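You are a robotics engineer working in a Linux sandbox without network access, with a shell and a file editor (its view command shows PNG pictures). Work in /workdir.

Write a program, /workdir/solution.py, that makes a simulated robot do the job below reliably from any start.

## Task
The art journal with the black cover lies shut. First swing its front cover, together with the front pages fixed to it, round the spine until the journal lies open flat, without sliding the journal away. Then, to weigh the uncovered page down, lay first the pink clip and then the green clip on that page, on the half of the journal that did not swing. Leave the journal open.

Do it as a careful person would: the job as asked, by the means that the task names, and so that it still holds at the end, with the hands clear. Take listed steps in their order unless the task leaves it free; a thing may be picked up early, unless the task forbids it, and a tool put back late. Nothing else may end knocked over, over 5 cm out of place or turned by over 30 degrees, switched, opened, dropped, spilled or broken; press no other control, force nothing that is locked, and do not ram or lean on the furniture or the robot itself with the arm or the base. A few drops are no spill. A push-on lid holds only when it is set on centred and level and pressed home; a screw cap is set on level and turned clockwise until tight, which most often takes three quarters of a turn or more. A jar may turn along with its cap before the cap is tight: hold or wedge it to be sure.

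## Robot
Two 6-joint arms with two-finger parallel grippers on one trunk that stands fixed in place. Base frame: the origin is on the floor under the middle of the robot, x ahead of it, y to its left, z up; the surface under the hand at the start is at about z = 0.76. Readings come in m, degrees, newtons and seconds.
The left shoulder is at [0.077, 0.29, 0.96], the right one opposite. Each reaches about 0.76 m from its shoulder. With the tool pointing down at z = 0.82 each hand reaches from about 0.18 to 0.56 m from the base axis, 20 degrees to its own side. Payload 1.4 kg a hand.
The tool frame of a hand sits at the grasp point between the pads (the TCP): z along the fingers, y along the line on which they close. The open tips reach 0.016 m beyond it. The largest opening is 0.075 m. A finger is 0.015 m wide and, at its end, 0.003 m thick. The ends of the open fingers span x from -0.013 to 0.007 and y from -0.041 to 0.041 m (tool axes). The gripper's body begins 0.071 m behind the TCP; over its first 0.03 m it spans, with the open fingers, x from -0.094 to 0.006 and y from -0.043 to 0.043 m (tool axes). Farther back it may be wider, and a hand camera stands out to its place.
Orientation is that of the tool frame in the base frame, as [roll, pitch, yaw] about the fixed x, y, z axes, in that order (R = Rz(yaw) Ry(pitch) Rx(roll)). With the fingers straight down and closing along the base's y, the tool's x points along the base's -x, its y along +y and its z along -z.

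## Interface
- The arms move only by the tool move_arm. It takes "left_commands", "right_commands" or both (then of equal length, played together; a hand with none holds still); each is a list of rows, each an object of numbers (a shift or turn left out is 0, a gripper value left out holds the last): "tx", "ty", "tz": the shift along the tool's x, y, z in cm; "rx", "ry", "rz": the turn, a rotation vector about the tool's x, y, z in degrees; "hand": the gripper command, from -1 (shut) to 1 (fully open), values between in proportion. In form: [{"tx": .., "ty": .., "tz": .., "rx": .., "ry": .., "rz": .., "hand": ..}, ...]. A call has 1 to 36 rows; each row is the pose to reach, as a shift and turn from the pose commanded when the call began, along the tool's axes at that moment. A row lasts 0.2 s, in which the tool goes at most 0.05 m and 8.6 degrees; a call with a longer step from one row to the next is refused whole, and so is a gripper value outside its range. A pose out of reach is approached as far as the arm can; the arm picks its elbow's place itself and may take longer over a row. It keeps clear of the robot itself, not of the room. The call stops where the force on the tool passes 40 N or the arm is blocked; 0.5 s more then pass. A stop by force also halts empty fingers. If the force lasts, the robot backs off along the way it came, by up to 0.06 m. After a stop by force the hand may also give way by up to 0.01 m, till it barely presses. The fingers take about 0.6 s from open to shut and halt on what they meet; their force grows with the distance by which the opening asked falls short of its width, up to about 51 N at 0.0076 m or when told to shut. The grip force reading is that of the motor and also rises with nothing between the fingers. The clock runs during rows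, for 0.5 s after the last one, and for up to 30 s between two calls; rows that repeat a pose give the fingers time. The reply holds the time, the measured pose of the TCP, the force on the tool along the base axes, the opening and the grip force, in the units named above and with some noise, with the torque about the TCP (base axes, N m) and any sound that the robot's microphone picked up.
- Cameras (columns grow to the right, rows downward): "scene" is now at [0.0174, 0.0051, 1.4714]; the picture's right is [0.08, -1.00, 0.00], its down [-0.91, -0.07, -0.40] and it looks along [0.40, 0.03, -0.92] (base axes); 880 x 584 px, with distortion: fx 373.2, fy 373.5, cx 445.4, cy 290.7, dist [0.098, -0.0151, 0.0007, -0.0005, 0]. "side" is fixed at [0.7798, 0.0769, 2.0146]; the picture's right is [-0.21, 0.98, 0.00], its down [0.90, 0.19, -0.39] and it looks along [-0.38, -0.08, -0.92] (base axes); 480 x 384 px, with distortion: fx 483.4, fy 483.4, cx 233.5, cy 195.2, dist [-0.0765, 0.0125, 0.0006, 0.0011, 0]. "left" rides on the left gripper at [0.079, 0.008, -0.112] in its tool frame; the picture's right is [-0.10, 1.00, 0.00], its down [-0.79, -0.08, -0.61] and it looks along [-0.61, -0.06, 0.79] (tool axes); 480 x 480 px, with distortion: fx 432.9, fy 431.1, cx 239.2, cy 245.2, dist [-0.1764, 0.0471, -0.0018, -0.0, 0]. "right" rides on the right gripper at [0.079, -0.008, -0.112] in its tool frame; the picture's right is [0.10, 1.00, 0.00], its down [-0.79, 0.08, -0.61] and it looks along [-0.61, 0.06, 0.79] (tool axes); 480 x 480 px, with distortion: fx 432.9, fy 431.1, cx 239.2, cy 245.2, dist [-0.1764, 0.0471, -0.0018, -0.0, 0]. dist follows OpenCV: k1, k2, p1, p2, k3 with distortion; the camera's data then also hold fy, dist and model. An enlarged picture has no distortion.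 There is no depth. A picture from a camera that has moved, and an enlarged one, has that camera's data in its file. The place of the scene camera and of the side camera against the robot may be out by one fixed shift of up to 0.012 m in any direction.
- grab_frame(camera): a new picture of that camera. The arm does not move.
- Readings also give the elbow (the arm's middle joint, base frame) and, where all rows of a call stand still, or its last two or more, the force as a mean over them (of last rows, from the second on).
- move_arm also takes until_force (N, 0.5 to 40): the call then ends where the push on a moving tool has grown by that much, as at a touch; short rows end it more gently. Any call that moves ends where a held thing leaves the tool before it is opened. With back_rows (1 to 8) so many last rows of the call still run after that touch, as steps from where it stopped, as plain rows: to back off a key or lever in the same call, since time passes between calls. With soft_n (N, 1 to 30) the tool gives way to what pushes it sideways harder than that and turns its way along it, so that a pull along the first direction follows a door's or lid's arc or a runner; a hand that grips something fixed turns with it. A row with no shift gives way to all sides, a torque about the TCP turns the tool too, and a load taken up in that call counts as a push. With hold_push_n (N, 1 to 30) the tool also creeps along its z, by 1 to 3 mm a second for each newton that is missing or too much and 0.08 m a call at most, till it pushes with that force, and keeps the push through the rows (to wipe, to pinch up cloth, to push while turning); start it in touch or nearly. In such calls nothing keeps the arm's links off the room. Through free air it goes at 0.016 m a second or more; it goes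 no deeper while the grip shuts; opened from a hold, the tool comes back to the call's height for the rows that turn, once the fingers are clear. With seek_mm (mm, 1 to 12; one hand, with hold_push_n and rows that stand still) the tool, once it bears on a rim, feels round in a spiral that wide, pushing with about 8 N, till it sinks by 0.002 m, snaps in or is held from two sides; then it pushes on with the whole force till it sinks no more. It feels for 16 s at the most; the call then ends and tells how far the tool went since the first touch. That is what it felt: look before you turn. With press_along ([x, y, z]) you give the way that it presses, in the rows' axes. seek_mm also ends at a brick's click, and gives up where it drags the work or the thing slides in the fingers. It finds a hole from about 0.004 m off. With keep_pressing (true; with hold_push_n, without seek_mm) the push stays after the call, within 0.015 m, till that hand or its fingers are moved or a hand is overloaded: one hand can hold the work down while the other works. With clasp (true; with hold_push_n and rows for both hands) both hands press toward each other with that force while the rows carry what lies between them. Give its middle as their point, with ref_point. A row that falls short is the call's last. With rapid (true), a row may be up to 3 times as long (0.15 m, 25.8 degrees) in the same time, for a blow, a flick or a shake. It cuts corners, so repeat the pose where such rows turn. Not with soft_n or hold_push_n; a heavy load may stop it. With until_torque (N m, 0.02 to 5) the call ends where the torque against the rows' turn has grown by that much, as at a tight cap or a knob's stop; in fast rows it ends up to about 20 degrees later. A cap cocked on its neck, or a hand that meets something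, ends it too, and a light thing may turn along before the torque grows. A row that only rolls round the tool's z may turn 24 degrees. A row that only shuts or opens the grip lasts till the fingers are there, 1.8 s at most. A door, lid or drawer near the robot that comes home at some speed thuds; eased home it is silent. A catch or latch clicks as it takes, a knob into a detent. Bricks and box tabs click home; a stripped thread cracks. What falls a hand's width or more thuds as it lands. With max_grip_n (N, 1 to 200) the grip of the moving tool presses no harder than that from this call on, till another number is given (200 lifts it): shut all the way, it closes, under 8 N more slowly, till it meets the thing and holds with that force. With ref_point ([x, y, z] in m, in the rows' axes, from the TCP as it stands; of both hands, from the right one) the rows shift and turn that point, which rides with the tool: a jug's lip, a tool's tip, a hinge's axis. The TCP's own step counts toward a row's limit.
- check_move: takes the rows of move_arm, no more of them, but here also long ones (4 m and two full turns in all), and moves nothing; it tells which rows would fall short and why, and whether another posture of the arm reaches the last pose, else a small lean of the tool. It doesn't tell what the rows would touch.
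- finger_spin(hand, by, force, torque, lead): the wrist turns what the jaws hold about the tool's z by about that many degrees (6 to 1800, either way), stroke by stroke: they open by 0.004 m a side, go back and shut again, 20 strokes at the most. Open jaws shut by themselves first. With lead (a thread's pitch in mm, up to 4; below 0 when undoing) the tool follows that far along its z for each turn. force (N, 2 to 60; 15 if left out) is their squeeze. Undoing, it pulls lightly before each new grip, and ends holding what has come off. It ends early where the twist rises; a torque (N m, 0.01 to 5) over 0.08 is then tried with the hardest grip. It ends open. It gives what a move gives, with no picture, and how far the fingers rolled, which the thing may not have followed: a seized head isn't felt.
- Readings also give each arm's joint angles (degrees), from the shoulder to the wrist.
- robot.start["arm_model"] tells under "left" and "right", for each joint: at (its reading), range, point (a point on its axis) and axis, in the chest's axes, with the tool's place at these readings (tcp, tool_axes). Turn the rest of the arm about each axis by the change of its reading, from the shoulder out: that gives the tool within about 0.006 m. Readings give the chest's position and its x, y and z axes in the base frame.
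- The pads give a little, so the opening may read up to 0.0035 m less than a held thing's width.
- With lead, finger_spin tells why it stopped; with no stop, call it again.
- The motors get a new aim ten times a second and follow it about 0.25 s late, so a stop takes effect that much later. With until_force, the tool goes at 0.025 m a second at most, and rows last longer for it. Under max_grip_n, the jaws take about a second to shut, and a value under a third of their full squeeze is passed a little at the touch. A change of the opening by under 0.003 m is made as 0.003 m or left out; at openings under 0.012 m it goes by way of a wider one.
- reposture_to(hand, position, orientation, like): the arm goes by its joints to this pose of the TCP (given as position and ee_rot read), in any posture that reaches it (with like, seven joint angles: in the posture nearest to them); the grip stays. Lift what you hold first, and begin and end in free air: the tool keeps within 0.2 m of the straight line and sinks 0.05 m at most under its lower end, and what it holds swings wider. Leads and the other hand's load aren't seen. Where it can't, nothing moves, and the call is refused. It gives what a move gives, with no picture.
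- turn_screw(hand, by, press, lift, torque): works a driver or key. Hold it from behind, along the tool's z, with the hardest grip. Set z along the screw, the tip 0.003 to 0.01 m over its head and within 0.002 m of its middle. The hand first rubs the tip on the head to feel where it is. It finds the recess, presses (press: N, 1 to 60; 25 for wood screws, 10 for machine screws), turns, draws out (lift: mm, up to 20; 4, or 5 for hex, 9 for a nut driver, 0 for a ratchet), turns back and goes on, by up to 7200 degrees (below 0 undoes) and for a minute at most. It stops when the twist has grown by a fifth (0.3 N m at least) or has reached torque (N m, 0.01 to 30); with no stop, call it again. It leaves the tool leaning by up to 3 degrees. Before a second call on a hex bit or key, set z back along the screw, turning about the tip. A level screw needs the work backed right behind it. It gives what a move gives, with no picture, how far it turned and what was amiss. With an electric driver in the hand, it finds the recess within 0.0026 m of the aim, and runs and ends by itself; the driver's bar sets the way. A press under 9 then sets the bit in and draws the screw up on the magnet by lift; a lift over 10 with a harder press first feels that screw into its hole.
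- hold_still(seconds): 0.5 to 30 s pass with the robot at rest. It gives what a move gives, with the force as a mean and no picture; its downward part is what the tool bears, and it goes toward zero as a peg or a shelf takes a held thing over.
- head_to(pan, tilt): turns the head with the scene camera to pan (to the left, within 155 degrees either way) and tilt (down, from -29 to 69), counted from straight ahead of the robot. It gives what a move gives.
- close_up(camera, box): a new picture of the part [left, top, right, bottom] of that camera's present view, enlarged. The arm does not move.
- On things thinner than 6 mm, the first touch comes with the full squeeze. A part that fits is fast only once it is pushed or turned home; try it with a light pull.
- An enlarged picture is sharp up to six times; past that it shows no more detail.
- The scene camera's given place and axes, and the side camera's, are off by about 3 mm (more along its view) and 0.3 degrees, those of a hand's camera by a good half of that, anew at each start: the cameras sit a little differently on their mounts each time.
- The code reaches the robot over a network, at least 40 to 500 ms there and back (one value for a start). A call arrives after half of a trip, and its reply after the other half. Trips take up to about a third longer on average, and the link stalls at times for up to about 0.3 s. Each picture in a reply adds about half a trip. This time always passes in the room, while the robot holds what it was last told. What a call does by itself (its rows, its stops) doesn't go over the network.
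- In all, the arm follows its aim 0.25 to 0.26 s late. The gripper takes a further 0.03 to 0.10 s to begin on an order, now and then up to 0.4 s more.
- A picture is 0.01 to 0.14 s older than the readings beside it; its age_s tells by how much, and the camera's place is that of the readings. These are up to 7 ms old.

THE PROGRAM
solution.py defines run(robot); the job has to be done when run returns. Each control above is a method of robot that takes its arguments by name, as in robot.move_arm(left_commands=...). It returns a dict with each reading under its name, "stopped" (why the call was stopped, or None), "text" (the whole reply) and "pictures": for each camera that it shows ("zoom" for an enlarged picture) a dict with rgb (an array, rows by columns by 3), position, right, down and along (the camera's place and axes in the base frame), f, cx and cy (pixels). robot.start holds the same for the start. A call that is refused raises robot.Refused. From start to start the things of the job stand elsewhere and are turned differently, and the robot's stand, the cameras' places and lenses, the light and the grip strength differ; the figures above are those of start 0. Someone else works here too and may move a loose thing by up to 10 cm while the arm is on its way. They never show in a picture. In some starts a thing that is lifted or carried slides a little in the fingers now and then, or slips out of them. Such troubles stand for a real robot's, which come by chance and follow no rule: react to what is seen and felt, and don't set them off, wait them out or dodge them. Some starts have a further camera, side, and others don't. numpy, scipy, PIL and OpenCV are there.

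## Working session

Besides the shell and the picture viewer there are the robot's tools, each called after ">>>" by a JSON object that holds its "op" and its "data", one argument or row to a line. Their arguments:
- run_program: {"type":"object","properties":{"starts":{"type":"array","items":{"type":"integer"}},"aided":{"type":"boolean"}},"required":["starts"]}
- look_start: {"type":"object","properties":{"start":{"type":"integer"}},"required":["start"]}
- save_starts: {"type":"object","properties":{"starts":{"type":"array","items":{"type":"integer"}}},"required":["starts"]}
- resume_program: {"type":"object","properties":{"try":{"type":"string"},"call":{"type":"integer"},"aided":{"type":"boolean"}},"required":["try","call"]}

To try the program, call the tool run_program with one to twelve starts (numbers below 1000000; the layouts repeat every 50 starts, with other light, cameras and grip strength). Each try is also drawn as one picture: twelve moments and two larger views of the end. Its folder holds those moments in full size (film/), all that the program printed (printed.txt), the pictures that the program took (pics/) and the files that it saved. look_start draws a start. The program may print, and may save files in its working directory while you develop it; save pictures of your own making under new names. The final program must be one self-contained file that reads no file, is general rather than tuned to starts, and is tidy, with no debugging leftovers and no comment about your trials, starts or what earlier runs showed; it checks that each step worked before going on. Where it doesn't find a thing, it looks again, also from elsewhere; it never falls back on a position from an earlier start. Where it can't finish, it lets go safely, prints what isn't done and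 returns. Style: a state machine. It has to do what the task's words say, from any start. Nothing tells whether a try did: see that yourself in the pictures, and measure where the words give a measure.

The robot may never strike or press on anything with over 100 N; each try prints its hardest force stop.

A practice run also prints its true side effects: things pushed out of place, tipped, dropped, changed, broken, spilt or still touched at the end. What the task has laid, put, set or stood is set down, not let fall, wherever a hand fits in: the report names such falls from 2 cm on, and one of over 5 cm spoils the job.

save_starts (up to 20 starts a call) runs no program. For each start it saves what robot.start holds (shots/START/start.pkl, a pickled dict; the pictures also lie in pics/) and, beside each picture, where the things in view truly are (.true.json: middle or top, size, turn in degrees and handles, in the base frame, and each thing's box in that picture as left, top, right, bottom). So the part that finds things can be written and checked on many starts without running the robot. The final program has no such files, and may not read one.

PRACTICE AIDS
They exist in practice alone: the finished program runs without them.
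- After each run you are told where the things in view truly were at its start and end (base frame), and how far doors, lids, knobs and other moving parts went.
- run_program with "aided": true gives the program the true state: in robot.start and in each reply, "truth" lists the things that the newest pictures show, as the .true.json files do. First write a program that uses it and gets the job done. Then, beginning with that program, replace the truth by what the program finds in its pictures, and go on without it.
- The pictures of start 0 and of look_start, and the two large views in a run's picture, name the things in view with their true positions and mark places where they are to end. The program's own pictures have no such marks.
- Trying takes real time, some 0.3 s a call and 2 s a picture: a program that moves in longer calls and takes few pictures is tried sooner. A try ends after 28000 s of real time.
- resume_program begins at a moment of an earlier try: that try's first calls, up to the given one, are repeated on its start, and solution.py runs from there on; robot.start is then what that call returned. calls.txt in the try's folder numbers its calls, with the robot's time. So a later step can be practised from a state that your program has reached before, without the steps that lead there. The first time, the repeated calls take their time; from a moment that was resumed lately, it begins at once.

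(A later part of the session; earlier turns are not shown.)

>>> {"op": "run_program", "data": {
  "starts": [0],
  "aided": true
}}

```text
start 0: the program ran to its end; ended at 45 s after 41 calls; force stops 0; side effects: none; picture: runs/007_start0/film.png
truly, at the start (base frame, m): journal front pages middle [0.508, 0.035, 0.777], turned to -0.0 degrees (shut 0.0, open 183.0); pink clip middle [0.316, -0.235, 0.768], turned 152.0 degrees; art journal middle [0.51, 0.033, 0.767], turned -134.0 degrees; green clip middle [0.298, -0.018, 0.768], turned -119.0 degrees; pink clip jaw middle [0.313, -0.234, 0.778], turned to -0.0 degrees (shut 0.0, open 34.0); green clip jaw middle [0.296, -0.02, 0.778], turned to -0.0 degrees (shut 0.0, open 34.0); pen cap middle [0.401, -0.28, 0.769], turned -175.0 degrees; ballpoint pen middle [0.469, -0.272, 0.768], turned -175.0 degrees; written journal page middle [0.509, 0.036, 0.773], turned to -0.0 degrees (shut 0.0, open 181.0); blank journal page middle [0.509, 0.036, 0.773], turned to -0.0 degrees (shut 0.0, open 181.0); paint towel middle [0.439, -0.409, 0.774], its own corners [[0.47, -0.301, 0.766], [0.459, -0.304, 0.772], [0.449, -0.296, 0.776], [0.474, -0.307, 0.783]], 27% lying open; kraft art board middle [0.231, -0.45, 0.761], turned -42.0 degrees
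truly, at the end (base frame, m): journal front pages middle [0.508, 0.035, 0.777], turned to -0.0 degrees (shut 0.0, open 183.0); pink clip middle [0.316, -0.235, 0.768], turned 152.0 degrees; art journal middle [0.51, 0.033, 0.767], turned -134.0 degrees; green clip middle [0.298, -0.018, 0.768], turned -119.0 degrees; green clip jaw middle [0.296, -0.02, 0.778], turned to -0.0 degrees (shut 0.0, open 34.0); pink clip jaw middle [0.313, -0.234, 0.778], turned to -0.0 degrees (shut 0.0, open 34.0); written journal page middle [0.509, 0.036, 0.773], turned to -0.0 degrees (shut 0.0, open 181.0); blank journal page middle [0.509, 0.036, 0.773], turned to -0.0 degrees (shut 0.0, open 181.0); pen cap middle [0.401, -0.28, 0.769], turned -175.0 degrees; ballpoint pen middle [0.469, -0.272, 0.768], turned -175.0 degrees; paint towel middle [0.439, -0.409, 0.774], its own corners [[0.47, -0.301, 0.766], [0.459, -0.304, 0.772], [0.449, -0.296, 0.776], [0.474, -0.307, 0.783]], 27% lying open; kraft art board middle [0.231, -0.45, 0.761], turned -42.0 degrees
truly, parts that move: journal front pages turns from 0 (shut) to 183 (open) degrees: -0 at the start, -0 to -0 on the way, -0 at the end; pink clip jaw turns from 0 (shut) to 34 (open) degrees: -0 at the start, -0 to -0 on the way, -0 at the end; green clip jaw turns from 0 (shut) to 34 (open) degrees: -0 at the start, -0 to -0 on the way, -0 at the end; written journal page turns from 0 (shut) to 181 (open) degrees: -0 at the start, -0 to -0 on the way, -0 at the end; blank journal page turns from 0 (shut) to 181 (open) degrees: -0 at the start, -0 to -0 on the way, -0 at the end; stamp case lid turns from 0 (shut) to 175 (open) degrees: -0 at the start, -0 to -0 on the way, -0 at the end
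  # 3 journal front pages (-0.0, [0.556, 0.084, 0.774])
  # 3 pink clip ([0.316, -0.235, 0.768], 152.0, 0)
  # 3 green clip ([0.298, -0.018, 0.768], -119.0, 0)
  # 3 written journal page -0.0
  # 3 blank journal page -0.0
```

```bash
cd /workdir && ls && ls runs runs/007_start0 runs/007_start0/pics && cat src/a_geom.py src/b_arm.py
```

```text
dev
pics
runs
shots
solution.py
src
start0
tools_list.py
v
runs:
003_start0
004_start0
005_start0
005_start1
006_start0
007_start0

runs/007_start0:
calls.txt
clips.pkl
film
film.png
log.pkl
pics
printed.txt
solution.py

runs/007_start0/pics:
000_left.json
000_left.png
000_right.json
000_right.png
000_scene.json
000_scene.png
000_side.json
000_side.png
003_right.json
003_right.png
006_right.json
006_right.png
009_right.json
009_right.png
010_zoom.json
010_zoom.png
014_right.json
014_right.png
015_zoom.json
015_zoom.png
018_right.json
018_right.png
019_zoom.json
019_zoom.png
023_right.json
023_right.png
024_zoom.json
024_zoom.png
028_right.json
028_right.png
029_zoom.json
029_zoom.png
032_right.json
032_right.png
033_zoom.json
033_zoom.png
038_right.json
038_right.png
039_zoom.json
039_zoom.png
042_right.json
042_right.png
043_zoom.json
043_zoom.png
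047_right.json
047_right.png
048_zoom.json
048_zoom.png
"""Open the art journal, then weigh its uncovered page down with the pink and the green clip.

The right hand lifts the cover by its index tab, the left hand takes it between loosely
open fingers and lowers it on the far side, and the right hand lays the clips on the page.
The journal's known outline also serves to find the true place of each hand.
All lengths are in metres; angles are in degrees unless a name says otherwise.
"""
import cv2
import numpy as np
from scipy.optimize import least_squares, minimize
from scipy.spatial.transform import Rotation

UP = np.array([0.0, 0.0, 1.0])
DESK_Z = 0.76
WORK_AREA = ((0.14, 0.86), (-0.42, 0.32))

# The journal's frame: origin in the middle of the hinge, x to the fore edge,
# y from the tail to the head, z up.
HINGE_Z = 0.7735
COVER_X = (0.003, 0.1351)
HALF_LENGTH = 0.108
COVER_TOP = 0.0055
TAB_END = 0.1568
TAB_Y = (-0.0198, -0.0034)
TAB_Z = 0.0036
TAB_MIDDLE = np.array([0.1465, np.mean(TAB_Y), TAB_Z])
FLAT_OPEN = 183.0

# The gripper, in the tool's frame.
FULL_OPENING = 0.075
TIP_X, TIP_Z = 0.003, 0.016


class Trouble(Exception):
    """A step could not be carried out."""


# ---------------------------------------------------------------- geometry

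def unit(vector):
    vector = np.asarray(vector, float)
    return vector / np.linalg.norm(vector)


def turn(rotvec_rad):
    return cv2.Rodrigues(np.asarray(rotvec_rad, float))[0]


def turn_about(axis, degrees):
    return turn(unit(axis) * np.radians(degrees))


def rotvec_of(matrix):
    return Rotation.from_matrix(matrix).as_rotvec()


def level(degrees):
    """The level unit vector with this heading."""
    return np.array([np.cos(np.radians(degrees)), np.sin(np.radians(degrees)), 0.0])


def heading_of(vector):
    return np.degrees(np.arctan2(vector[1], vector[0]))


def tool_axes(heading, lean, roll=0.0):
    """Fingers leaning from straight down towards a heading, then rolled about themselves."""
    down = np.diag([-1.0, 1.0, -1.0])
    return turn_about(UP, heading) @ turn_about([0, 1, 0], -lean) @ down @ turn_about(UP, roll)


class Pose:
    def __init__(self, p, R):
        self.p, self.R = np.asarray(p, float), np.asarray(R, float)

    @staticmethod
    def placing(own_point, point, R):
        """The pose with axes R that has its own_point at point."""
        return Pose(np.asarray(point) - R @ np.asarray(own_point), R)

    def __call__(self, points):
        return np.asarray(points, float) @ self.R.T + self.p

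    def __matmul__(self, other):
        return Pose(self(other.p), self.R @ other.R)

    @property
    def heading(self):
        return heading_of(self.R[:, 0])

    def inverse(self):
        return Pose(-self.R.T @ self.p, self.R.T)

    def shifted(self, shift):
        return Pose(self.p + shift, self.R)

    def towards(self, other, share):
        return Pose(self.p + (other.p - self.p) * share,
                    turn(rotvec_of(other.R @ self.R.T) * share) @ self.R)

    def steps_to(self, other, stride, swing):
        """How many steps of at most this length and angle lead to the other pose."""
        angle = np.degrees(np.linalg.norm(rotvec_of(other.R @ self.R.T)))
        return int(max(1, np.ceil(np.linalg.norm(other.p - self.p) / stride), np.ceil(angle / swing)))


def cover_pose(journal, angle):
    """The frame of the front cover when it has swung by this angle."""
    return journal @ Pose(np.zeros(3), turn_about([0, -1, 0], angle))


# ---------------------------------------------------------------- arms

class Chain:
    """Kinematics of one arm, over its six moving joints."""
    MOVING = [0, 1, 3, 4, 5, 6]
    LEAST_ELBOW_BEND = 22.0

    def __init__(self, start, side):
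        model = start["arm_model"][side]
        chest = Pose(start["chest position"], np.array(start["chest axes"]).T)
        self.home = np.array(model["at"])[self.MOVING]
        self.low, self.high = np.array(model["range"], float)[self.MOVING].T
        self.low[2] = max(self.low[2], self.LEAST_ELBOW_BEND)
        self.points = chest(np.array(model["point"])[self.MOVING])
        self.axes = [unit(chest.R @ axis) for axis in np.array(model["axis"])[self.MOVING]]
        axes = Rotation.from_matrix(np.array(model["tool_axes"]).T).as_matrix()
        self.tool = chest @ Pose(model["tcp"], axes)

    def forward(self, joints):
        """The tool's pose and its Jacobian (per radian)."""
        link, points, axes = Pose(np.zeros(3), np.eye(3)), [], []
        for point, axis, change in zip(self.points, self.axes, np.radians(joints - self.home)):
            points.append(link(point))
            axes.append(link.R @ axis)
            link = link @ Pose.placing(point, point, turn(axis * change))
        tool = link @ self.tool
        return tool, np.vstack([np.cross(axes, tool.p - np.array(points)).T, np.transpose(axes)])

    def solve(self, pose, near):
        """Joint angles for a pose, regardless of their ranges, or None."""
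        joints, weight = np.array(near, float), np.array([1, 1, 1, 0.2, 0.2, 0.2])
        for _ in range(40):
            tool, jacobian = self.forward(joints)
            error = weight * np.r_[pose.p - tool.p, rotvec_of(pose.R @ tool.R.T)]
            if np.linalg.norm(error) < 5e-5:
                return joints
            jacobian = jacobian * weight[:, None]
            step = np.degrees(jacobian.T @ np.linalg.solve(jacobian @ jacobian.T + 2e-5 * np.eye(6), error))
            joints += step * min(1.0, 25.0 / np.abs(step).max())
            joints = np.clip(joints, self.low - 10, self.high + 10)
        return None

    def slack(self, joints):
        """The least distance of a joint from the end of its range."""
        return min((joints - self.low).min(), (self.high - joints).min())


class Hand:
    """One arm. Poses going in and out are true ones; the joints' zero errors are allowed for."""
    STRIDE, SWING = 0.04, 7.0
    ROWS_A_CALL = 36

    def __init__(self, robot, side):
        self.robot, self.side = robot, side
        self.chain = Chain(robot.start, side)
        self.base = self.chain.points[0]
        self.errors = np.zeros(9)  # six joint zeros (radians) and the base's shift
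        self.doubt = np.diag(np.r_[[0.02] * 3, [0.045] * 3, 0.007, 0.007, 0.003] ** 2)
        self.opening = FULL_OPENING
        self.take_readings(robot.start)
        self.aim = self.joints.copy()
        self.mount = self.read.inverse() @ Camera(robot.start["pictures"][side]).pose

    def take_readings(self, reply):
        axes = Rotation.from_euler("xyz", reply[self.side + "_ee_rot"], degrees=True).as_matrix()
        self.read = Pose(reply[self.side + "_position"], axes)
        self.width = reply[self.side + "_width"]
        self.joints = np.array(reply[self.side + "_joint angles"])[Chain.MOVING]
        exact = self.chain.solve(self.read, self.joints)
        if exact is not None:
            self.joints = exact

    def pose_at(self, joints):
        return self.chain.forward(joints + np.degrees(self.errors[:6]))[0].shifted(self.errors[6:])

    @property
    def pose(self):
        return self.pose_at(self.joints)

    def bearing(self, point):
        return heading_of(point - self.base)

    def joints_for(self, pose, near=None, slack=1.0):
        """Joint readings at which the tool truly has this pose, or None if it is out of reach."""
        joints = self.chain.solve(pose.shifted(-self.errors[6:]), self.chain.home if near is None else near)
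        if joints is None:
            return None
        joints = joints - np.degrees(self.errors[:6])
        return joints if self.chain.slack(joints) >= slack else None

    def reaches(self, *poses, slack=3.0):
        return all(self.joints_for(pose, slack=slack) is not None for pose in poses)

    def learn(self, seen, thing):
        """Correct the joints' zeros from where this hand's camera sees a thing of known pose."""
        believed = self.pose
        measured = thing @ seen.inverse() @ believed
        jacobian = self.chain.forward(self.joints)[1]
        effect = np.hstack([jacobian, np.vstack([np.eye(3), np.zeros((3, 3))])])
        noise = np.diag(np.r_[[0.0015] * 3, [0.006] * 3] ** 2)
        gain = self.doubt @ effect.T @ np.linalg.inv(effect @ self.doubt @ effect.T + noise)
        self.errors += gain @ np.r_[measured.p - believed.p, rotvec_of(measured.R @ believed.R.T)]
        self.doubt = (np.eye(9) - gain @ effect) @ self.doubt

    def look(self):
        """A picture from the hand's camera, with its true pose and the hand masked out."""
        camera = Camera(self.robot.grab_frame(camera=self.side)["pictures"][self.side])
        joints = self.chain.solve(camera.pose @ self.mount.inverse(), self.joints)
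        if joints is not None:
            self.joints = joints
        camera.pose = self.pose @ self.mount
        for part in gripper_parts(self.width):
            outline = cv2.convexHull(camera.project(self.pose(part)).astype(np.int32))
            cv2.fillConvexPoly(camera.hidden, outline, 1)
        return camera

    def play(self, path, opening=None, **options):
        """Run through joint positions, one a row."""
        if opening is not None:
            self.opening = opening
        grip = float(np.clip(2 * self.opening / FULL_OPENING - 1, -1, 1))
        for first in range(0, len(path), self.ROWS_A_CALL):
            part, rows = path[first:first + self.ROWS_A_CALL], []
            origin = self.chain.forward(self.aim)[0].inverse()
            for joints in part:
                step = origin @ self.chain.forward(joints)[0]
                numbers = np.r_[step.p * 100, np.degrees(rotvec_of(step.R))].tolist()
                rows.append(dict(zip(("tx", "ty", "tz", "rx", "ry", "rz"), numbers), hand=grip))
            try:
                reply = self.robot.move_arm(**{self.side + "_commands": rows}, **options)
            except self.robot.Refused as refusal:
                raise Trouble(f"a move of the {self.side} arm was refused: {refusal}") from refusal
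            self.take_readings(reply)
            self.aim = part[-1]
            astray = self.chain.forward(self.aim)[0].steps_to(self.read, 0.02, 5.0) > 1
            if reply["stopped"] or astray:
                self.aim = self.joints.copy()
                raise Trouble(f"the {self.side} arm stopped: {reply['stopped'] or 'it fell short'}")

    def between(self, start, goal, pace):
        """Rows from one joint position to another."""
        count = 1
        while True:
            path = list(np.linspace(start, goal, count + 1))
            poses = [self.chain.forward(joints)[0] for joints in path]
            if all(a.steps_to(b, self.STRIDE * pace, self.SWING * pace) == 1 for a, b in zip(poses, poses[1:])):
                return path[1:]
            count += 1 + count // 6

    def travel(self, pose, opening=None, pace=1.0):
        """Go through free air by the joints."""
        goal = self.joints_for(pose)
        if goal is None:
            raise Trouble(f"the {self.side} arm cannot reach {np.round(pose.p, 3)}")
        self.play(self.between(self.aim, goal, pace), opening)

    def follow(self, poses, stride=0.02, opening=None):
        """Go in straight lines through the poses."""
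        path, joints, last = [], self.aim, self.pose_at(self.aim)
        for pose in poses:
            count = last.steps_to(pose, stride, self.SWING * 0.8)
            for step in range(1, count + 1):
                joints = self.joints_for(last.towards(pose, step / count), joints, slack=-1.0)
                if joints is None:
                    raise Trouble(f"the {self.side} arm cannot reach {np.round(pose.p, 3)}")
                path.append(joints)
            last = pose
        self.play(path, opening)

    def settle(self, pose, within=0.0015, tries=3):
        """Make up for the joints' friction by aiming beyond the pose."""
        goal = self.joints_for(pose, self.joints, slack=-1.0)
        for _ in range(tries):
            if goal is None or np.linalg.norm(self.pose.p - pose.p) < within:
                return
            beyond = np.clip(self.aim - self.joints + 0.9 * (goal - self.joints), -2.0, 2.0)
            self.play([self.joints + beyond])

    def set_opening(self, opening, **options):
        self.play([self.aim] * 3, opening, **options)


def gripper_parts(width):
    """Convex point sets, in the tool's frame, that enclose the fingers and the rail behind them."""
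    finger = np.array([(0.010, -0.002, 0.019), (-0.004, -0.003, 0.019), (0.010, 0.006, 0.019),
                       (0.012, 0.031, -0.05), (0.012, 0.031, -0.065), (0.012, -0.002, -0.065),
                       (-0.085, -0.003, -0.07)]) + [0, width / 2, 0]
    rail = np.array([(0.01, y, z) for y in np.linspace(-0.06, 0.06, 5) for z in (-0.059, -0.1)])
    return finger, finger * [1, -1, 1], rail
```

```bash
cd /workdir && cat src/c_see.py src/dev_open.py src/dev_clip.py src/z_dev.py dev/mont.py tools_list.py
```

```text
# ---------------------------------------------------------------- pictures

class Camera:
    def __init__(self, picture):
        axes = np.column_stack([picture["right"], picture["down"], picture["along"]])
        self.pose = Pose(picture["position"], Rotation.from_matrix(axes).as_matrix())
        self.matrix = np.array([[picture["f"], 0, picture["cx"]],
                                [0, picture.get("fy", picture["f"]), picture["cy"]], [0, 0, 1.0]])
        self.distortion = np.array(picture.get("dist", np.zeros(5)), float)
        self.rgb = cv2.GaussianBlur(np.asarray(picture["rgb"], np.float32), (0, 0), 0.8)
        self.size = np.array(self.rgb.shape[1::-1])
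        self.hidden = np.zeros(self.rgb.shape[:2], np.uint8)

    def project(self, points):
        local = (np.reshape(points, (-1, 3)) - self.pose.p) @ self.pose.R
        x, y = np.clip(local[:, :2] / np.maximum(local[:, 2:], 1e-3), -2, 2).T
        k1, k2, p1, p2, k3 = self.distortion
        r2 = x * x + y * y
        bend = 1 + r2 * (k1 + r2 * (k2 + r2 * k3))
        bent = np.column_stack([x * bend + 2 * p1 * x * y + p2 * (r2 + 2 * x * x),
                                y * bend + 2 * p2 * x * y + p1 * (r2 + 2 * y * y)])
        return bent * np.diag(self.matrix)[:2] + self.matrix[:2, 2]

    def rays(self, pixels):
        flat = cv2.undistortPoints(np.reshape(pixels, (-1, 1, 2)).astype(float), self.matrix, self.distortion)
        return np.column_stack([flat[:, 0], np.ones(len(flat))]) @ self.pose.R.T

    def at_height(self, pixels, z):
        rays = self.rays(pixels)
        return self.pose.p + rays * ((z - self.pose.p[2]) / np.minimum(rays[:, 2:], -1e-3))

    def pixel_size(self, point):
        """The width that a pixel covers at this point's distance."""
        return (point - self.pose.p) @ self.pose.R[:, 2] / self.matrix[0, 0]

    def shows(self, pixels):
        inside = ((pixels > 2) & (pixels < self.size - 3)).all(-1)
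        return inside & (sample(self.hidden, pixels) == 0)

    def teal(self):
        return (self.rgb[..., 1:].min(2) - self.rgb[..., 0]) / (self.rgb.mean(2) + 15)


def sample(image, pixels):
    grid = np.reshape(pixels, (1, -1, 2)).astype(np.float32)
    values = cv2.remap(image, grid, None, cv2.INTER_LINEAR, borderMode=cv2.BORDER_REPLICATE)
    return values.reshape(np.shape(pixels)[:-1] + image.shape[2:])


def blobs(mask, least):
    """The pixels (column, row) of each connected patch of a mask."""
    count, labels, stats, _ = cv2.connectedComponentsWithStats(mask.astype(np.uint8))
    return [np.argwhere(labels == n)[:, ::-1] for n in range(1, count) if stats[n, cv2.CC_STAT_AREA] >= least]


def tab_spots(camera):
    """The middle pixels of the teal patches that might be the tab."""
    return [patch.mean(0) for patch in blobs((camera.teal() > 0.12) & (camera.hidden == 0), 15)]


# ---------------------------------------------------------------- the journal

class Outline:
    """Points on the edges of the front cover and its tab, in the cover's frame."""

    def __init__(self):
        (spine, fore), half, top = COVER_X, HALF_LENGTH, COVER_TOP
        edges = [((spine, 0.008 - half, top), (spine, half - 0.008, top), (-1, 0, 0), 20),
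                 ((fore, 0.016 - half, top), (fore, half - 0.016, top), (1, 0, 0), 20),
                 ((spine + 0.008, -half, top), (fore - 0.016, -half, top), (0, -1, 0), 14),
                 ((spine + 0.012, half, top), (fore - 0.03, half, top), (0, 1, 0), 10),
                 ((TAB_END, TAB_Y[0] + 0.002, TAB_Z), (TAB_END, TAB_Y[1] - 0.002, TAB_Z), (1, 0, 0), 6),
                 ((TAB_END - 0.013, TAB_Y[0], TAB_Z), (TAB_END - 0.002, TAB_Y[0], TAB_Z), (0, -1, 0), 5),
                 ((TAB_END - 0.013, TAB_Y[1], TAB_Z), (TAB_END - 0.002, TAB_Y[1], TAB_Z), (0, 1, 0), 5)]
        counts = [edge[3] for edge in edges]
        self.points = np.vstack([np.linspace(a, b, count) for a, b, _, count in edges])
        self.outward = np.repeat([edge[2] for edge in edges], counts, axis=0).astype(float)
        self.edge = np.repeat(np.arange(len(edges)), counts)
        self.on_tab = self.edge >= 4

    def find_edges(self, camera, teal, pose, reach):
        """Scan outward across each edge; gives point numbers, found pixels and the edges' normals."""
        pixels = camera.project(pose(self.points))
        along = camera.project(pose(self.points + 1e-3 * np.cross(UP, self.outward))) - pixels
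        along /= np.linalg.norm(along, axis=1, keepdims=True)
        normals = along[:, ::-1] * [1, -1]
        scales = (normals * (camera.project(pose(self.points + 1e-3 * self.outward)) - pixels)).sum(1) * 1e3
        normals *= np.sign(scales)[:, None]
        numbers, found = [], []
        for n, on_tab in enumerate(self.on_tab):
            span = np.clip(abs(scales[n]) * (min(reach, 0.006) if on_tab else reach), 4, 80) + 3
            line = pixels[n] + np.arange(-span, span, 0.5)[:, None] * normals[n]
            shown = camera.shows(line)
            if shown.sum() < 10:
                continue
            band = line[:, None] + np.arange(-2, 3)[:, None] * along[n]
            colours, first = sample(camera.rgb, band).mean(1), int(np.argmax(shown))
            if on_tab:
                tint = sample(teal, band).mean(1)
                first = int(np.argmax(tint[:len(tint) // 2]))
                beyond = (tint < tint[first] / 2) & (tint[first] > 0.1)
            else:
                cover = colours[first:first + 6].mean(0)
                grey = np.ptp(cover) < 0.35 * cover.mean()
                beyond = grey & (np.linalg.norm(colours - cover, axis=1) > 0.3 * cover.mean() + 4)
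            if not beyond[first:].any():
                continue
            slope = np.linalg.norm(np.gradient(colours, axis=0), axis=1)
            near = max(0, first + int(np.argmax(beyond[first:])) - 3)
            peak = near + int(np.argmax(slope[near:near + 7]))
            if 3 <= peak < len(line) - 3 and shown[peak - 3:peak + 3].all():
                weights = slope[peak - 2:peak + 3] - slope[peak - 2:peak + 3].min() + 1e-6
                numbers.append(n)
                found.append(weights @ line[peak - 2:peak + 3] / weights.sum())
        return np.array(numbers, int), np.reshape(found, (-1, 2)), normals[numbers]

    def fit(self, camera, guess, doubt, reach):
        """The cover's pose near a guess, or None. doubt: how far it may shift, tip (rad) and turn (rad)."""
        teal, change = camera.teal(), np.zeros(6)
        stiffness = 0.5 / np.array([doubt[0]] * 3 + [doubt[1]] * 2 + [doubt[2]])

        def changed(change):
            return Pose.placing(TAB_MIDDLE, guess(TAB_MIDDLE) + change[:3], turn(change[3:]) @ guess.R)

        def misses(change):
            across = ((camera.project(changed(change)(self.points[numbers])) - found) * normals).sum(1)
            return np.r_[across, change * stiffness]

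        for reach in (reach, 0.6 * reach, min(0.6 * reach, 0.006), 0.003, 0.002):
            numbers, found, normals = self.find_edges(camera, teal, changed(change), reach)
            if len(numbers) < 15:
                return None
            result = least_squares(misses, change, loss="soft_l1" if reach > 0.01 else "cauchy",
                                   f_scale=max(0.7, 150 * reach), x_scale=[1e-3] * 3 + [1e-2] * 3)
            change = result.x
        good = np.bincount(self.edge[numbers[np.abs(result.fun[:-6]) < 1.2]], minlength=7)
        if good[:2].min() < 5 or good[4:].sum() < 6 or good.sum() < 0.7 * len(numbers):
            return None
        return changed(change)


OUTLINE = Outline()


def guess_journal(camera):
    """Poses of a shut journal, best first: a dark, even, grey rectangle next to a teal tab."""
    grid = np.array([(x, y, COVER_TOP) for x in np.linspace(0.01, 0.128, 8) for y in np.linspace(-0.1, 0.1, 11)])
    rim = (OUTLINE.points + 0.006 * OUTLINE.outward)[~OUTLINE.on_tab]
    guesses = []
    for spot in tab_spots(camera):
        tab = camera.at_height(spot, HINGE_Z + TAB_Z)[0]
        options = []
        for heading in range(0, 360, 3):
            pose = Pose.placing(TAB_MIDDLE, tab, turn_about(UP, heading))
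            inside = sample(camera.rgb, camera.project(pose(grid)))
            cover = np.median(inside, axis=0)
            scale = cover.mean() + 10
            uneven = np.minimum(np.linalg.norm(inside - cover, axis=1) / scale, 1).mean()
            around = sample(camera.rgb, camera.project(pose(rim))) - cover
            contrast = np.minimum(np.linalg.norm(around, axis=1) / scale, 0.8).mean()
            options.append((contrast - 2 * uneven - np.ptp(cover) / scale, pose))
        guesses.append(max(options, key=lambda option: option[0]))
    return [pose for score, pose in sorted(guesses, key=lambda guess: -guess[0]) if score > -0.3]


def sight_journal(camera, expected, doubt, reach):
    """The shut journal's pose in a hand's picture, starting from the tab nearest to its expected place."""
    tab = expected(TAB_MIDDLE)
    pixel = camera.project(tab)[0]
    for spot in sorted(tab_spots(camera), key=lambda spot: np.linalg.norm(spot - pixel))[:2]:
        swing = turn(np.cross(unit(tab - camera.pose.p), unit(camera.rays(spot)[0])))
        swung = Pose.placing(camera.pose.p, camera.pose.p, swing) @ expected
        for guess in (swung, expected.shifted(swung(TAB_MIDDLE) - tab)):
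            pose = OUTLINE.fit(camera, guess, doubt, reach)
            if pose is not None:
                return pose
    return None


def hook_pose(journal, angle, depth, roll, slope=40.0):
    R = tool_axes(journal.heading + 180, 90 - slope, roll)
    tip = np.array([TIP_X, -np.sign(R[2, 1]) * FULL_OPENING / 2, TIP_Z])
    edge = cover_pose(journal, angle)([TAB_END, TAB_MIDDLE[1], TAB_Z])
    return Pose.placing(tip, edge + depth * R[:, 2], R)

def fork_pose(journal, angle, radius=0.11, depth=0.025):
    R = tool_axes(journal.heading + 90, 60, FORK * (angle - 90))
    return Pose.placing([0, 0, TIP_Z - depth], cover_pose(journal, angle)([radius, -HALF_LENGTH, 0.003]) + UP * 0.007 * abs(np.cos(np.radians(angle))), R)
FORK = -1

def view_pose(hand, target, heading, lean, dist):
    R = tool_axes(heading, lean)
    return Pose.placing(hand.mount.p + unit([-0.36, 0, 0.93]) * dist, target, R)

def job(robot):
    left, right = Hand(robot, 'left'), Hand(robot, 'right')
    def park(h):
        hd = 25 if h.side == 'left' else -25
        h.travel(Pose(np.r_[h.base[:2], 1.0] + 0.26 * level(hd), tool_axes(hd, 5)))
    park(left); park(right)
    robot.head_to(pan=-5, tilt=58)
    full = Camera(robot.grab_frame(camera='scene')['pictures']['scene'])
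    def zoom(points):
        px = full.project(points); box = np.r_[np.maximum(px.min(0), 0), np.minimum(px.max(0), full.size - 1)]
        return Camera(robot.close_up(camera='scene', box=[int(b) for b in box])['pictures']['zoom'])
    area = [(x, y, DESK_Z) for x in WORK_AREA[0] for y in WORK_AREA[1]]
    cam = zoom(area)
    g = guess_journal(cam)[0]
    cam = zoom(g([(x, y, 0) for x in (-0.03, 0.19) for y in (-0.14, 0.14)]))
    J = OUTLINE.fit(cam, g, (0.02, 0.01, 0.1), 0.015)
    print('J', J.p, J.heading, np.degrees(J.R[2, :2]))
    J = J.shifted(UP * (HINGE_Z - J.p[2]))
    mid = J([0.07, 0, 0])
    for h, hd in ((left, J.heading + 90), (right, J.heading + 180)):
        for lean in (20, 25, 30, 35, 40):
            v = view_pose(h, mid, hd, lean, 0.34)
            if h.reaches(v): break
        h.travel(v)
        seen = sight_journal(h.look(), J, (0.03, 0.1, 0.1), 0.02)
        h.learn(seen, J); print(h.side, lean, np.degrees(h.errors[:6]).round(1), (h.errors[6:] * 1000).round(1))
    left.travel(fork_pose(J, 40).shifted(-0.09 * J.R[:, 1] + 0.04 * UP))
    roll = -90
    ready = hook_pose(J, 0, 0.014, roll).shifted(J.R @ [0.02, 0, 0.06])
    right.travel(ready)
    def relook(J):
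        seen = sight_journal(right.look(), J, (0.01, 0.01, 0.02), 0.008)
        if seen is None: print('not seen'); return J
        print('relook', ((J.inverse() @ seen)(TAB_MIDDLE) - TAB_MIDDLE).round(4) * 1000, np.degrees(rotvec_of(J.R.T @ seen.R)).round(1))
        return seen
    def tip(J): print('tip', (J.inverse()(right.pose([TIP_X, -np.sign(right.pose.R[2, 1]) * FULL_OPENING / 2, TIP_Z])) * 1000).round(1))
    J1 = relook(J)
    pre = hook_pose(J1, 0, 0.014, roll).shifted(J1.R @ [0.02, 0, -0.001])
    right.follow([pre]); tip(J1); right.settle(pre); tip(J1)
    J2 = relook(J1); tip(J2)
    hook = hook_pose(J2, 0, 0.014, roll).shifted(-0.002 * UP)
    right.follow([hook], 0.005); tip(J2); right.settle(hook); tip(J2)
    tip(relook(J2))
    right.follow([hook_pose(J2, a, 0.014, roll) for a in (5, 10, 15, 20)], 0.006); tip(J2); right.look()
    right.follow([hook_pose(J2, a, d, roll) for a, d in ((25, 0.016), (30, 0.018), (35, 0.018), (40, 0.018))], 0.01); tip(J2); right.look(); left.look()
    zoom(area)
    f = fork_pose(J, 40)
    left.follow([f.shifted(-0.06 * J.R[:, 1]), f]); left.look()
    left.set_opening(0.034); left.look()
    right.follow([right.pose.shifted(-0.06 * right.pose.R[:, 2])]); left.look()
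    park(right)
    left.follow([fork_pose(J, a) for a in range(45, 121, 5)]); left.look()
    left.follow([fork_pose(J, a) for a in range(125, 166, 5)]); left.look()
    end = fork_pose(J, 170)
    low = min(end([TIP_X, s * 0.02, TIP_Z])[2] for s in (-1, 1)); print('low', low)
    end = end.shifted(UP * (DESK_Z + 0.004 - low))
    left.follow([end], 0.006); left.look()
    left.follow([end.shifted(-0.045 * J.R[:, 1])], 0.005); left.look()
    left.follow([end.shifted(-0.06 * J.R[:, 1] + 0.1 * UP)])
    park(left)
    zoom(area); zoom(J([(x, y, 0) for x in (-0.19, 0.17) for y in (-0.14, 0.14)]))

def view_pose(hand, target, heading, lean, dist, d=(-0.36, 0, 0.93)):
    R = tool_axes(heading, lean)
    return Pose.placing(hand.mount.p + unit(d) * dist, target, R)
def job(robot):
    left, right = Hand(robot, 'left'), Hand(robot, 'right')
    def park(h):
        hd = 25 if h.side == 'left' else -25
        h.travel(Pose(np.r_[h.base[:2], 1.0] + 0.26 * level(hd), tool_axes(hd, 5)))
    park(left)
    T = {t['name']: t for t in robot.start['truth']}
    J = Pose(T['journal front pages']['pivot'], turn_about(UP, T['art journal']['yaw']) @ turn_about([1,0,0], 0.9))
    for hd, lean in ((J.heading + 180, 20), (J.heading + 150, 30)):
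        right.travel(view_pose(right, J([0.07, 0, 0]), hd, lean, 0.34))
        right.learn(sight_journal(right.look(), J, (0.03, 0.1, 0.1), 0.02), J)
    out = []
    for name in ('pink clip', 'green clip'):
        c = np.array(T[name]['centre']); yaw = T[name]['yaw']; b = right.bearing(c)
        for hd, lean, dist in ((b, -15, 0.22), (yaw + 90, 30, 0.2), (yaw - 90, 30, 0.2), (yaw, 25, 0.2), (yaw + 180, 25, 0.2), (b + 45, 10, 0.22)):
            v = view_pose(right, c, hd, lean, dist, (-0.4, 0, 0.92))
            if not right.reaches(v): continue
            right.travel(right.pose.shifted(UP * 0.03)); right.travel(v)
            cam = right.look(); px = cam.project(c + UP * 0.005)[0]
            z = robot.close_up(camera='right', box=[int(x) for x in np.clip(np.r_[px - 90, px + 90], 0, 479)])['pictures']['zoom']
            out.append((name, T[name], z, cam.pose.p, cam.pose.R))
    pickle.dump(out, open('clips.pkl', 'wb'))

import pickle, traceback
class Spy:
    def __init__(s, robot):
        s.r = robot; s.start = robot.start; s.Refused = robot.Refused; s.log = [('start', {}, robot.start)]; s.n = 0; s.old = {}
    def __getattr__(s, name):
        def call(**kw):
            r = getattr(s.r, name)(**kw); s.n += 1; s.log.append((name, kw, r))
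            if r.get('stopped'): print('  #', s.n, 'STOP', r['stopped'])
            if 'sound' in r['text'] or 'heard' in r['text']: print('  #', s.n, [l for l in r['text'].split('\n') if 'sound' in l or 'heard' in l])
            if r.get('pictures'):
                for t in r.get('truth', []):
                    if t['name'] in ('journal front pages', 'written journal page', 'blank journal page'): v = (t['now'], t['pivot']) if 'front' in t['name'] else t['now']
                    elif t['name'] in ('pink clip', 'green clip'): v = (t['centre'], t['yaw'], t['tilt'])
                    else: continue
                    if s.old.get(t['name']) != v: print('  #', s.n, t['name'], v); s.old[t['name']] = v
            return r
        return call
_job = globals().get('job') or run
def run(robot):
    spy = Spy(robot)
    try: _job(spy)
    except Exception: print(traceback.format_exc())
    pickle.dump(spy.log, open('log.pkl', 'wb'))
import sys
from PIL import Image, ImageDraw
import numpy as np
def mont(files,out,cols=3,size=640,gamma=0.7):
    ims=[]
    for f in files:
        im=Image.open(f).convert('RGB'); s=size/im.width
        im=im.resize((size,int(im.height*s)),Image.LANCZOS)
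        im=Image.fromarray(((np.asarray(im)/255.)**gamma*255).astype('uint8'))
        ImageDraw.Draw(im).text((3,3),'/'.join(f.split('/')[-3:]),fill=(255,255,0)); ims.append(im)
    h=max(i.height for i in ims); rows=(len(ims)+cols-1)//cols
    M=Image.new('RGB',(size*cols,h*rows))
    for n,i in enumerate(ims): M.paste(i,((n%cols)*size,(n//cols)*h))
    M.save(out)
if __name__=='__main__':
    mont(sys.argv[3:],'/workdir/v/m.png',int(sys.argv[1]),int(sys.argv[2]))
import json,pickle,sys,glob,os
import numpy as np
def truth(i):
    T={}
    for c in ['scene','left','right','side']:
        f=f'shots/{i}/pics/000_{c}.true.json'
        if os.path.exists(f):
            for t in json.load(open(f))['things']:
                T.setdefault(t['name'],t)
    return T
if __name__=='__main__':
  for i in range(50):
    if not os.path.exists(f'shots/{i}'): continue
    T=truth(i); s=pickle.load(open(f'shots/{i}/start.pkl','rb'))
    j=T['art journal'];f=T['journal front pages'];p=T['pink clip'];g=T['green clip']
    print(i,'J',j['centre'],j['size'],j['yaw'],'P',p['centre'],p['yaw'],p['size'],'G',g['centre'],g['yaw'],g['size'],list(s['pictures']),s['head pan, tilt'], s['pictures']['scene']['position'])
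```

```bash
cd /workdir && python dev/mont.py 3 480 runs/007_start0/pics/*zoom.png && cat runs/007_start0/printed.txt | tail -20; python -c "
import pickle
L=pickle.load(open('runs/007_start0/clips.pkl','rb'))
for n,t,z,p,R in L: print(n,t, z['f'], p)
"
```

```text
  # 3 journal front pages (-0.0, [0.556, 0.084, 0.774])
  # 3 pink clip ([0.316, -0.235, 0.768], 152.0, 0)
  # 3 green clip ([0.298, -0.018, 0.768], -119.0, 0)
  # 3 written journal page -0.0
  # 3 blank journal page -0.0
pink clip {'name': 'pink clip', 'centre': [0.316, -0.235, 0.768], 'size': [0.062, 0.018, 0.016], 'yaw': 152.0, 'tilt': 0, 'foot_top_z': [0.76, 0.776]} 1084.6 [ 0.28503075 -0.24219365  0.98609957]
pink clip {'name': 'pink clip', 'centre': [0.316, -0.235, 0.768], 'size': [0.062, 0.018, 0.016], 'yaw': 152.0, 'tilt': 0, 'foot_top_z': [0.76, 0.776]} 1098.4 [ 0.24001468 -0.37691475  0.88887421]
pink clip {'name': 'pink clip', 'centre': [0.316, -0.235, 0.768], 'size': [0.062, 0.018, 0.016], 'yaw': 152.0, 'tilt': 0, 'foot_top_z': [0.76, 0.776]} 1096.2 [ 0.18240205 -0.1660744   0.90366547]
pink clip {'name': 'pink clip', 'centre': [0.316, -0.235, 0.768], 'size': [0.062, 0.018, 0.016], 'yaw': 152.0, 'tilt': 0, 'foot_top_z': [0.76, 0.776]} 1095.2 [ 0.25274187 -0.33850906  0.95217033]
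green clip {'name': 'green clip', 'centre': [0.298, -0.018, 0.768], 'size': [0.062, 0.018, 0.016], 'yaw': -119.0, 'tilt': 0, 'foot_top_z': [0.76, 0.776]} 1086.2 [ 0.27797998 -0.04202291  0.98656651]
green clip {'name': 'green clip', 'centre': [0.298, -0.018, 0.768], 'size': [0.062, 0.018, 0.016], 'yaw': -119.0, 'tilt': 0, 'foot_top_z': [0.76, 0.776]} 1103.2 [0.1569184  0.05812453 0.88496105]
green clip {'name': 'green clip', 'centre': [0.298, -0.018, 0.768], 'size': [0.062, 0.018, 0.016], 'yaw': -119.0, 'tilt': 0, 'foot_top_z': [0.76, 0.776]} 1094.2 [ 0.43622227 -0.09433754  0.89067335]
green clip {'name': 'green clip', 'centre': [0.298, -0.018, 0.768], 'size': [0.062, 0.018, 0.016], 'yaw': -119.0, 'tilt': 0, 'foot_top_z': [0.76, 0.776]} 1100.0 [ 0.2264981  -0.14822657  0.89970254]
green clip {'name': 'green clip', 'centre': [0.298, -0.018, 0.768], 'size': [0.062, 0.018, 0.016], 'yaw': -119.0, 'tilt': 0, 'foot_top_z': [0.76, 0.776]} 1095.2 [ 0.30637591 -0.14004893  0.95260069]
```

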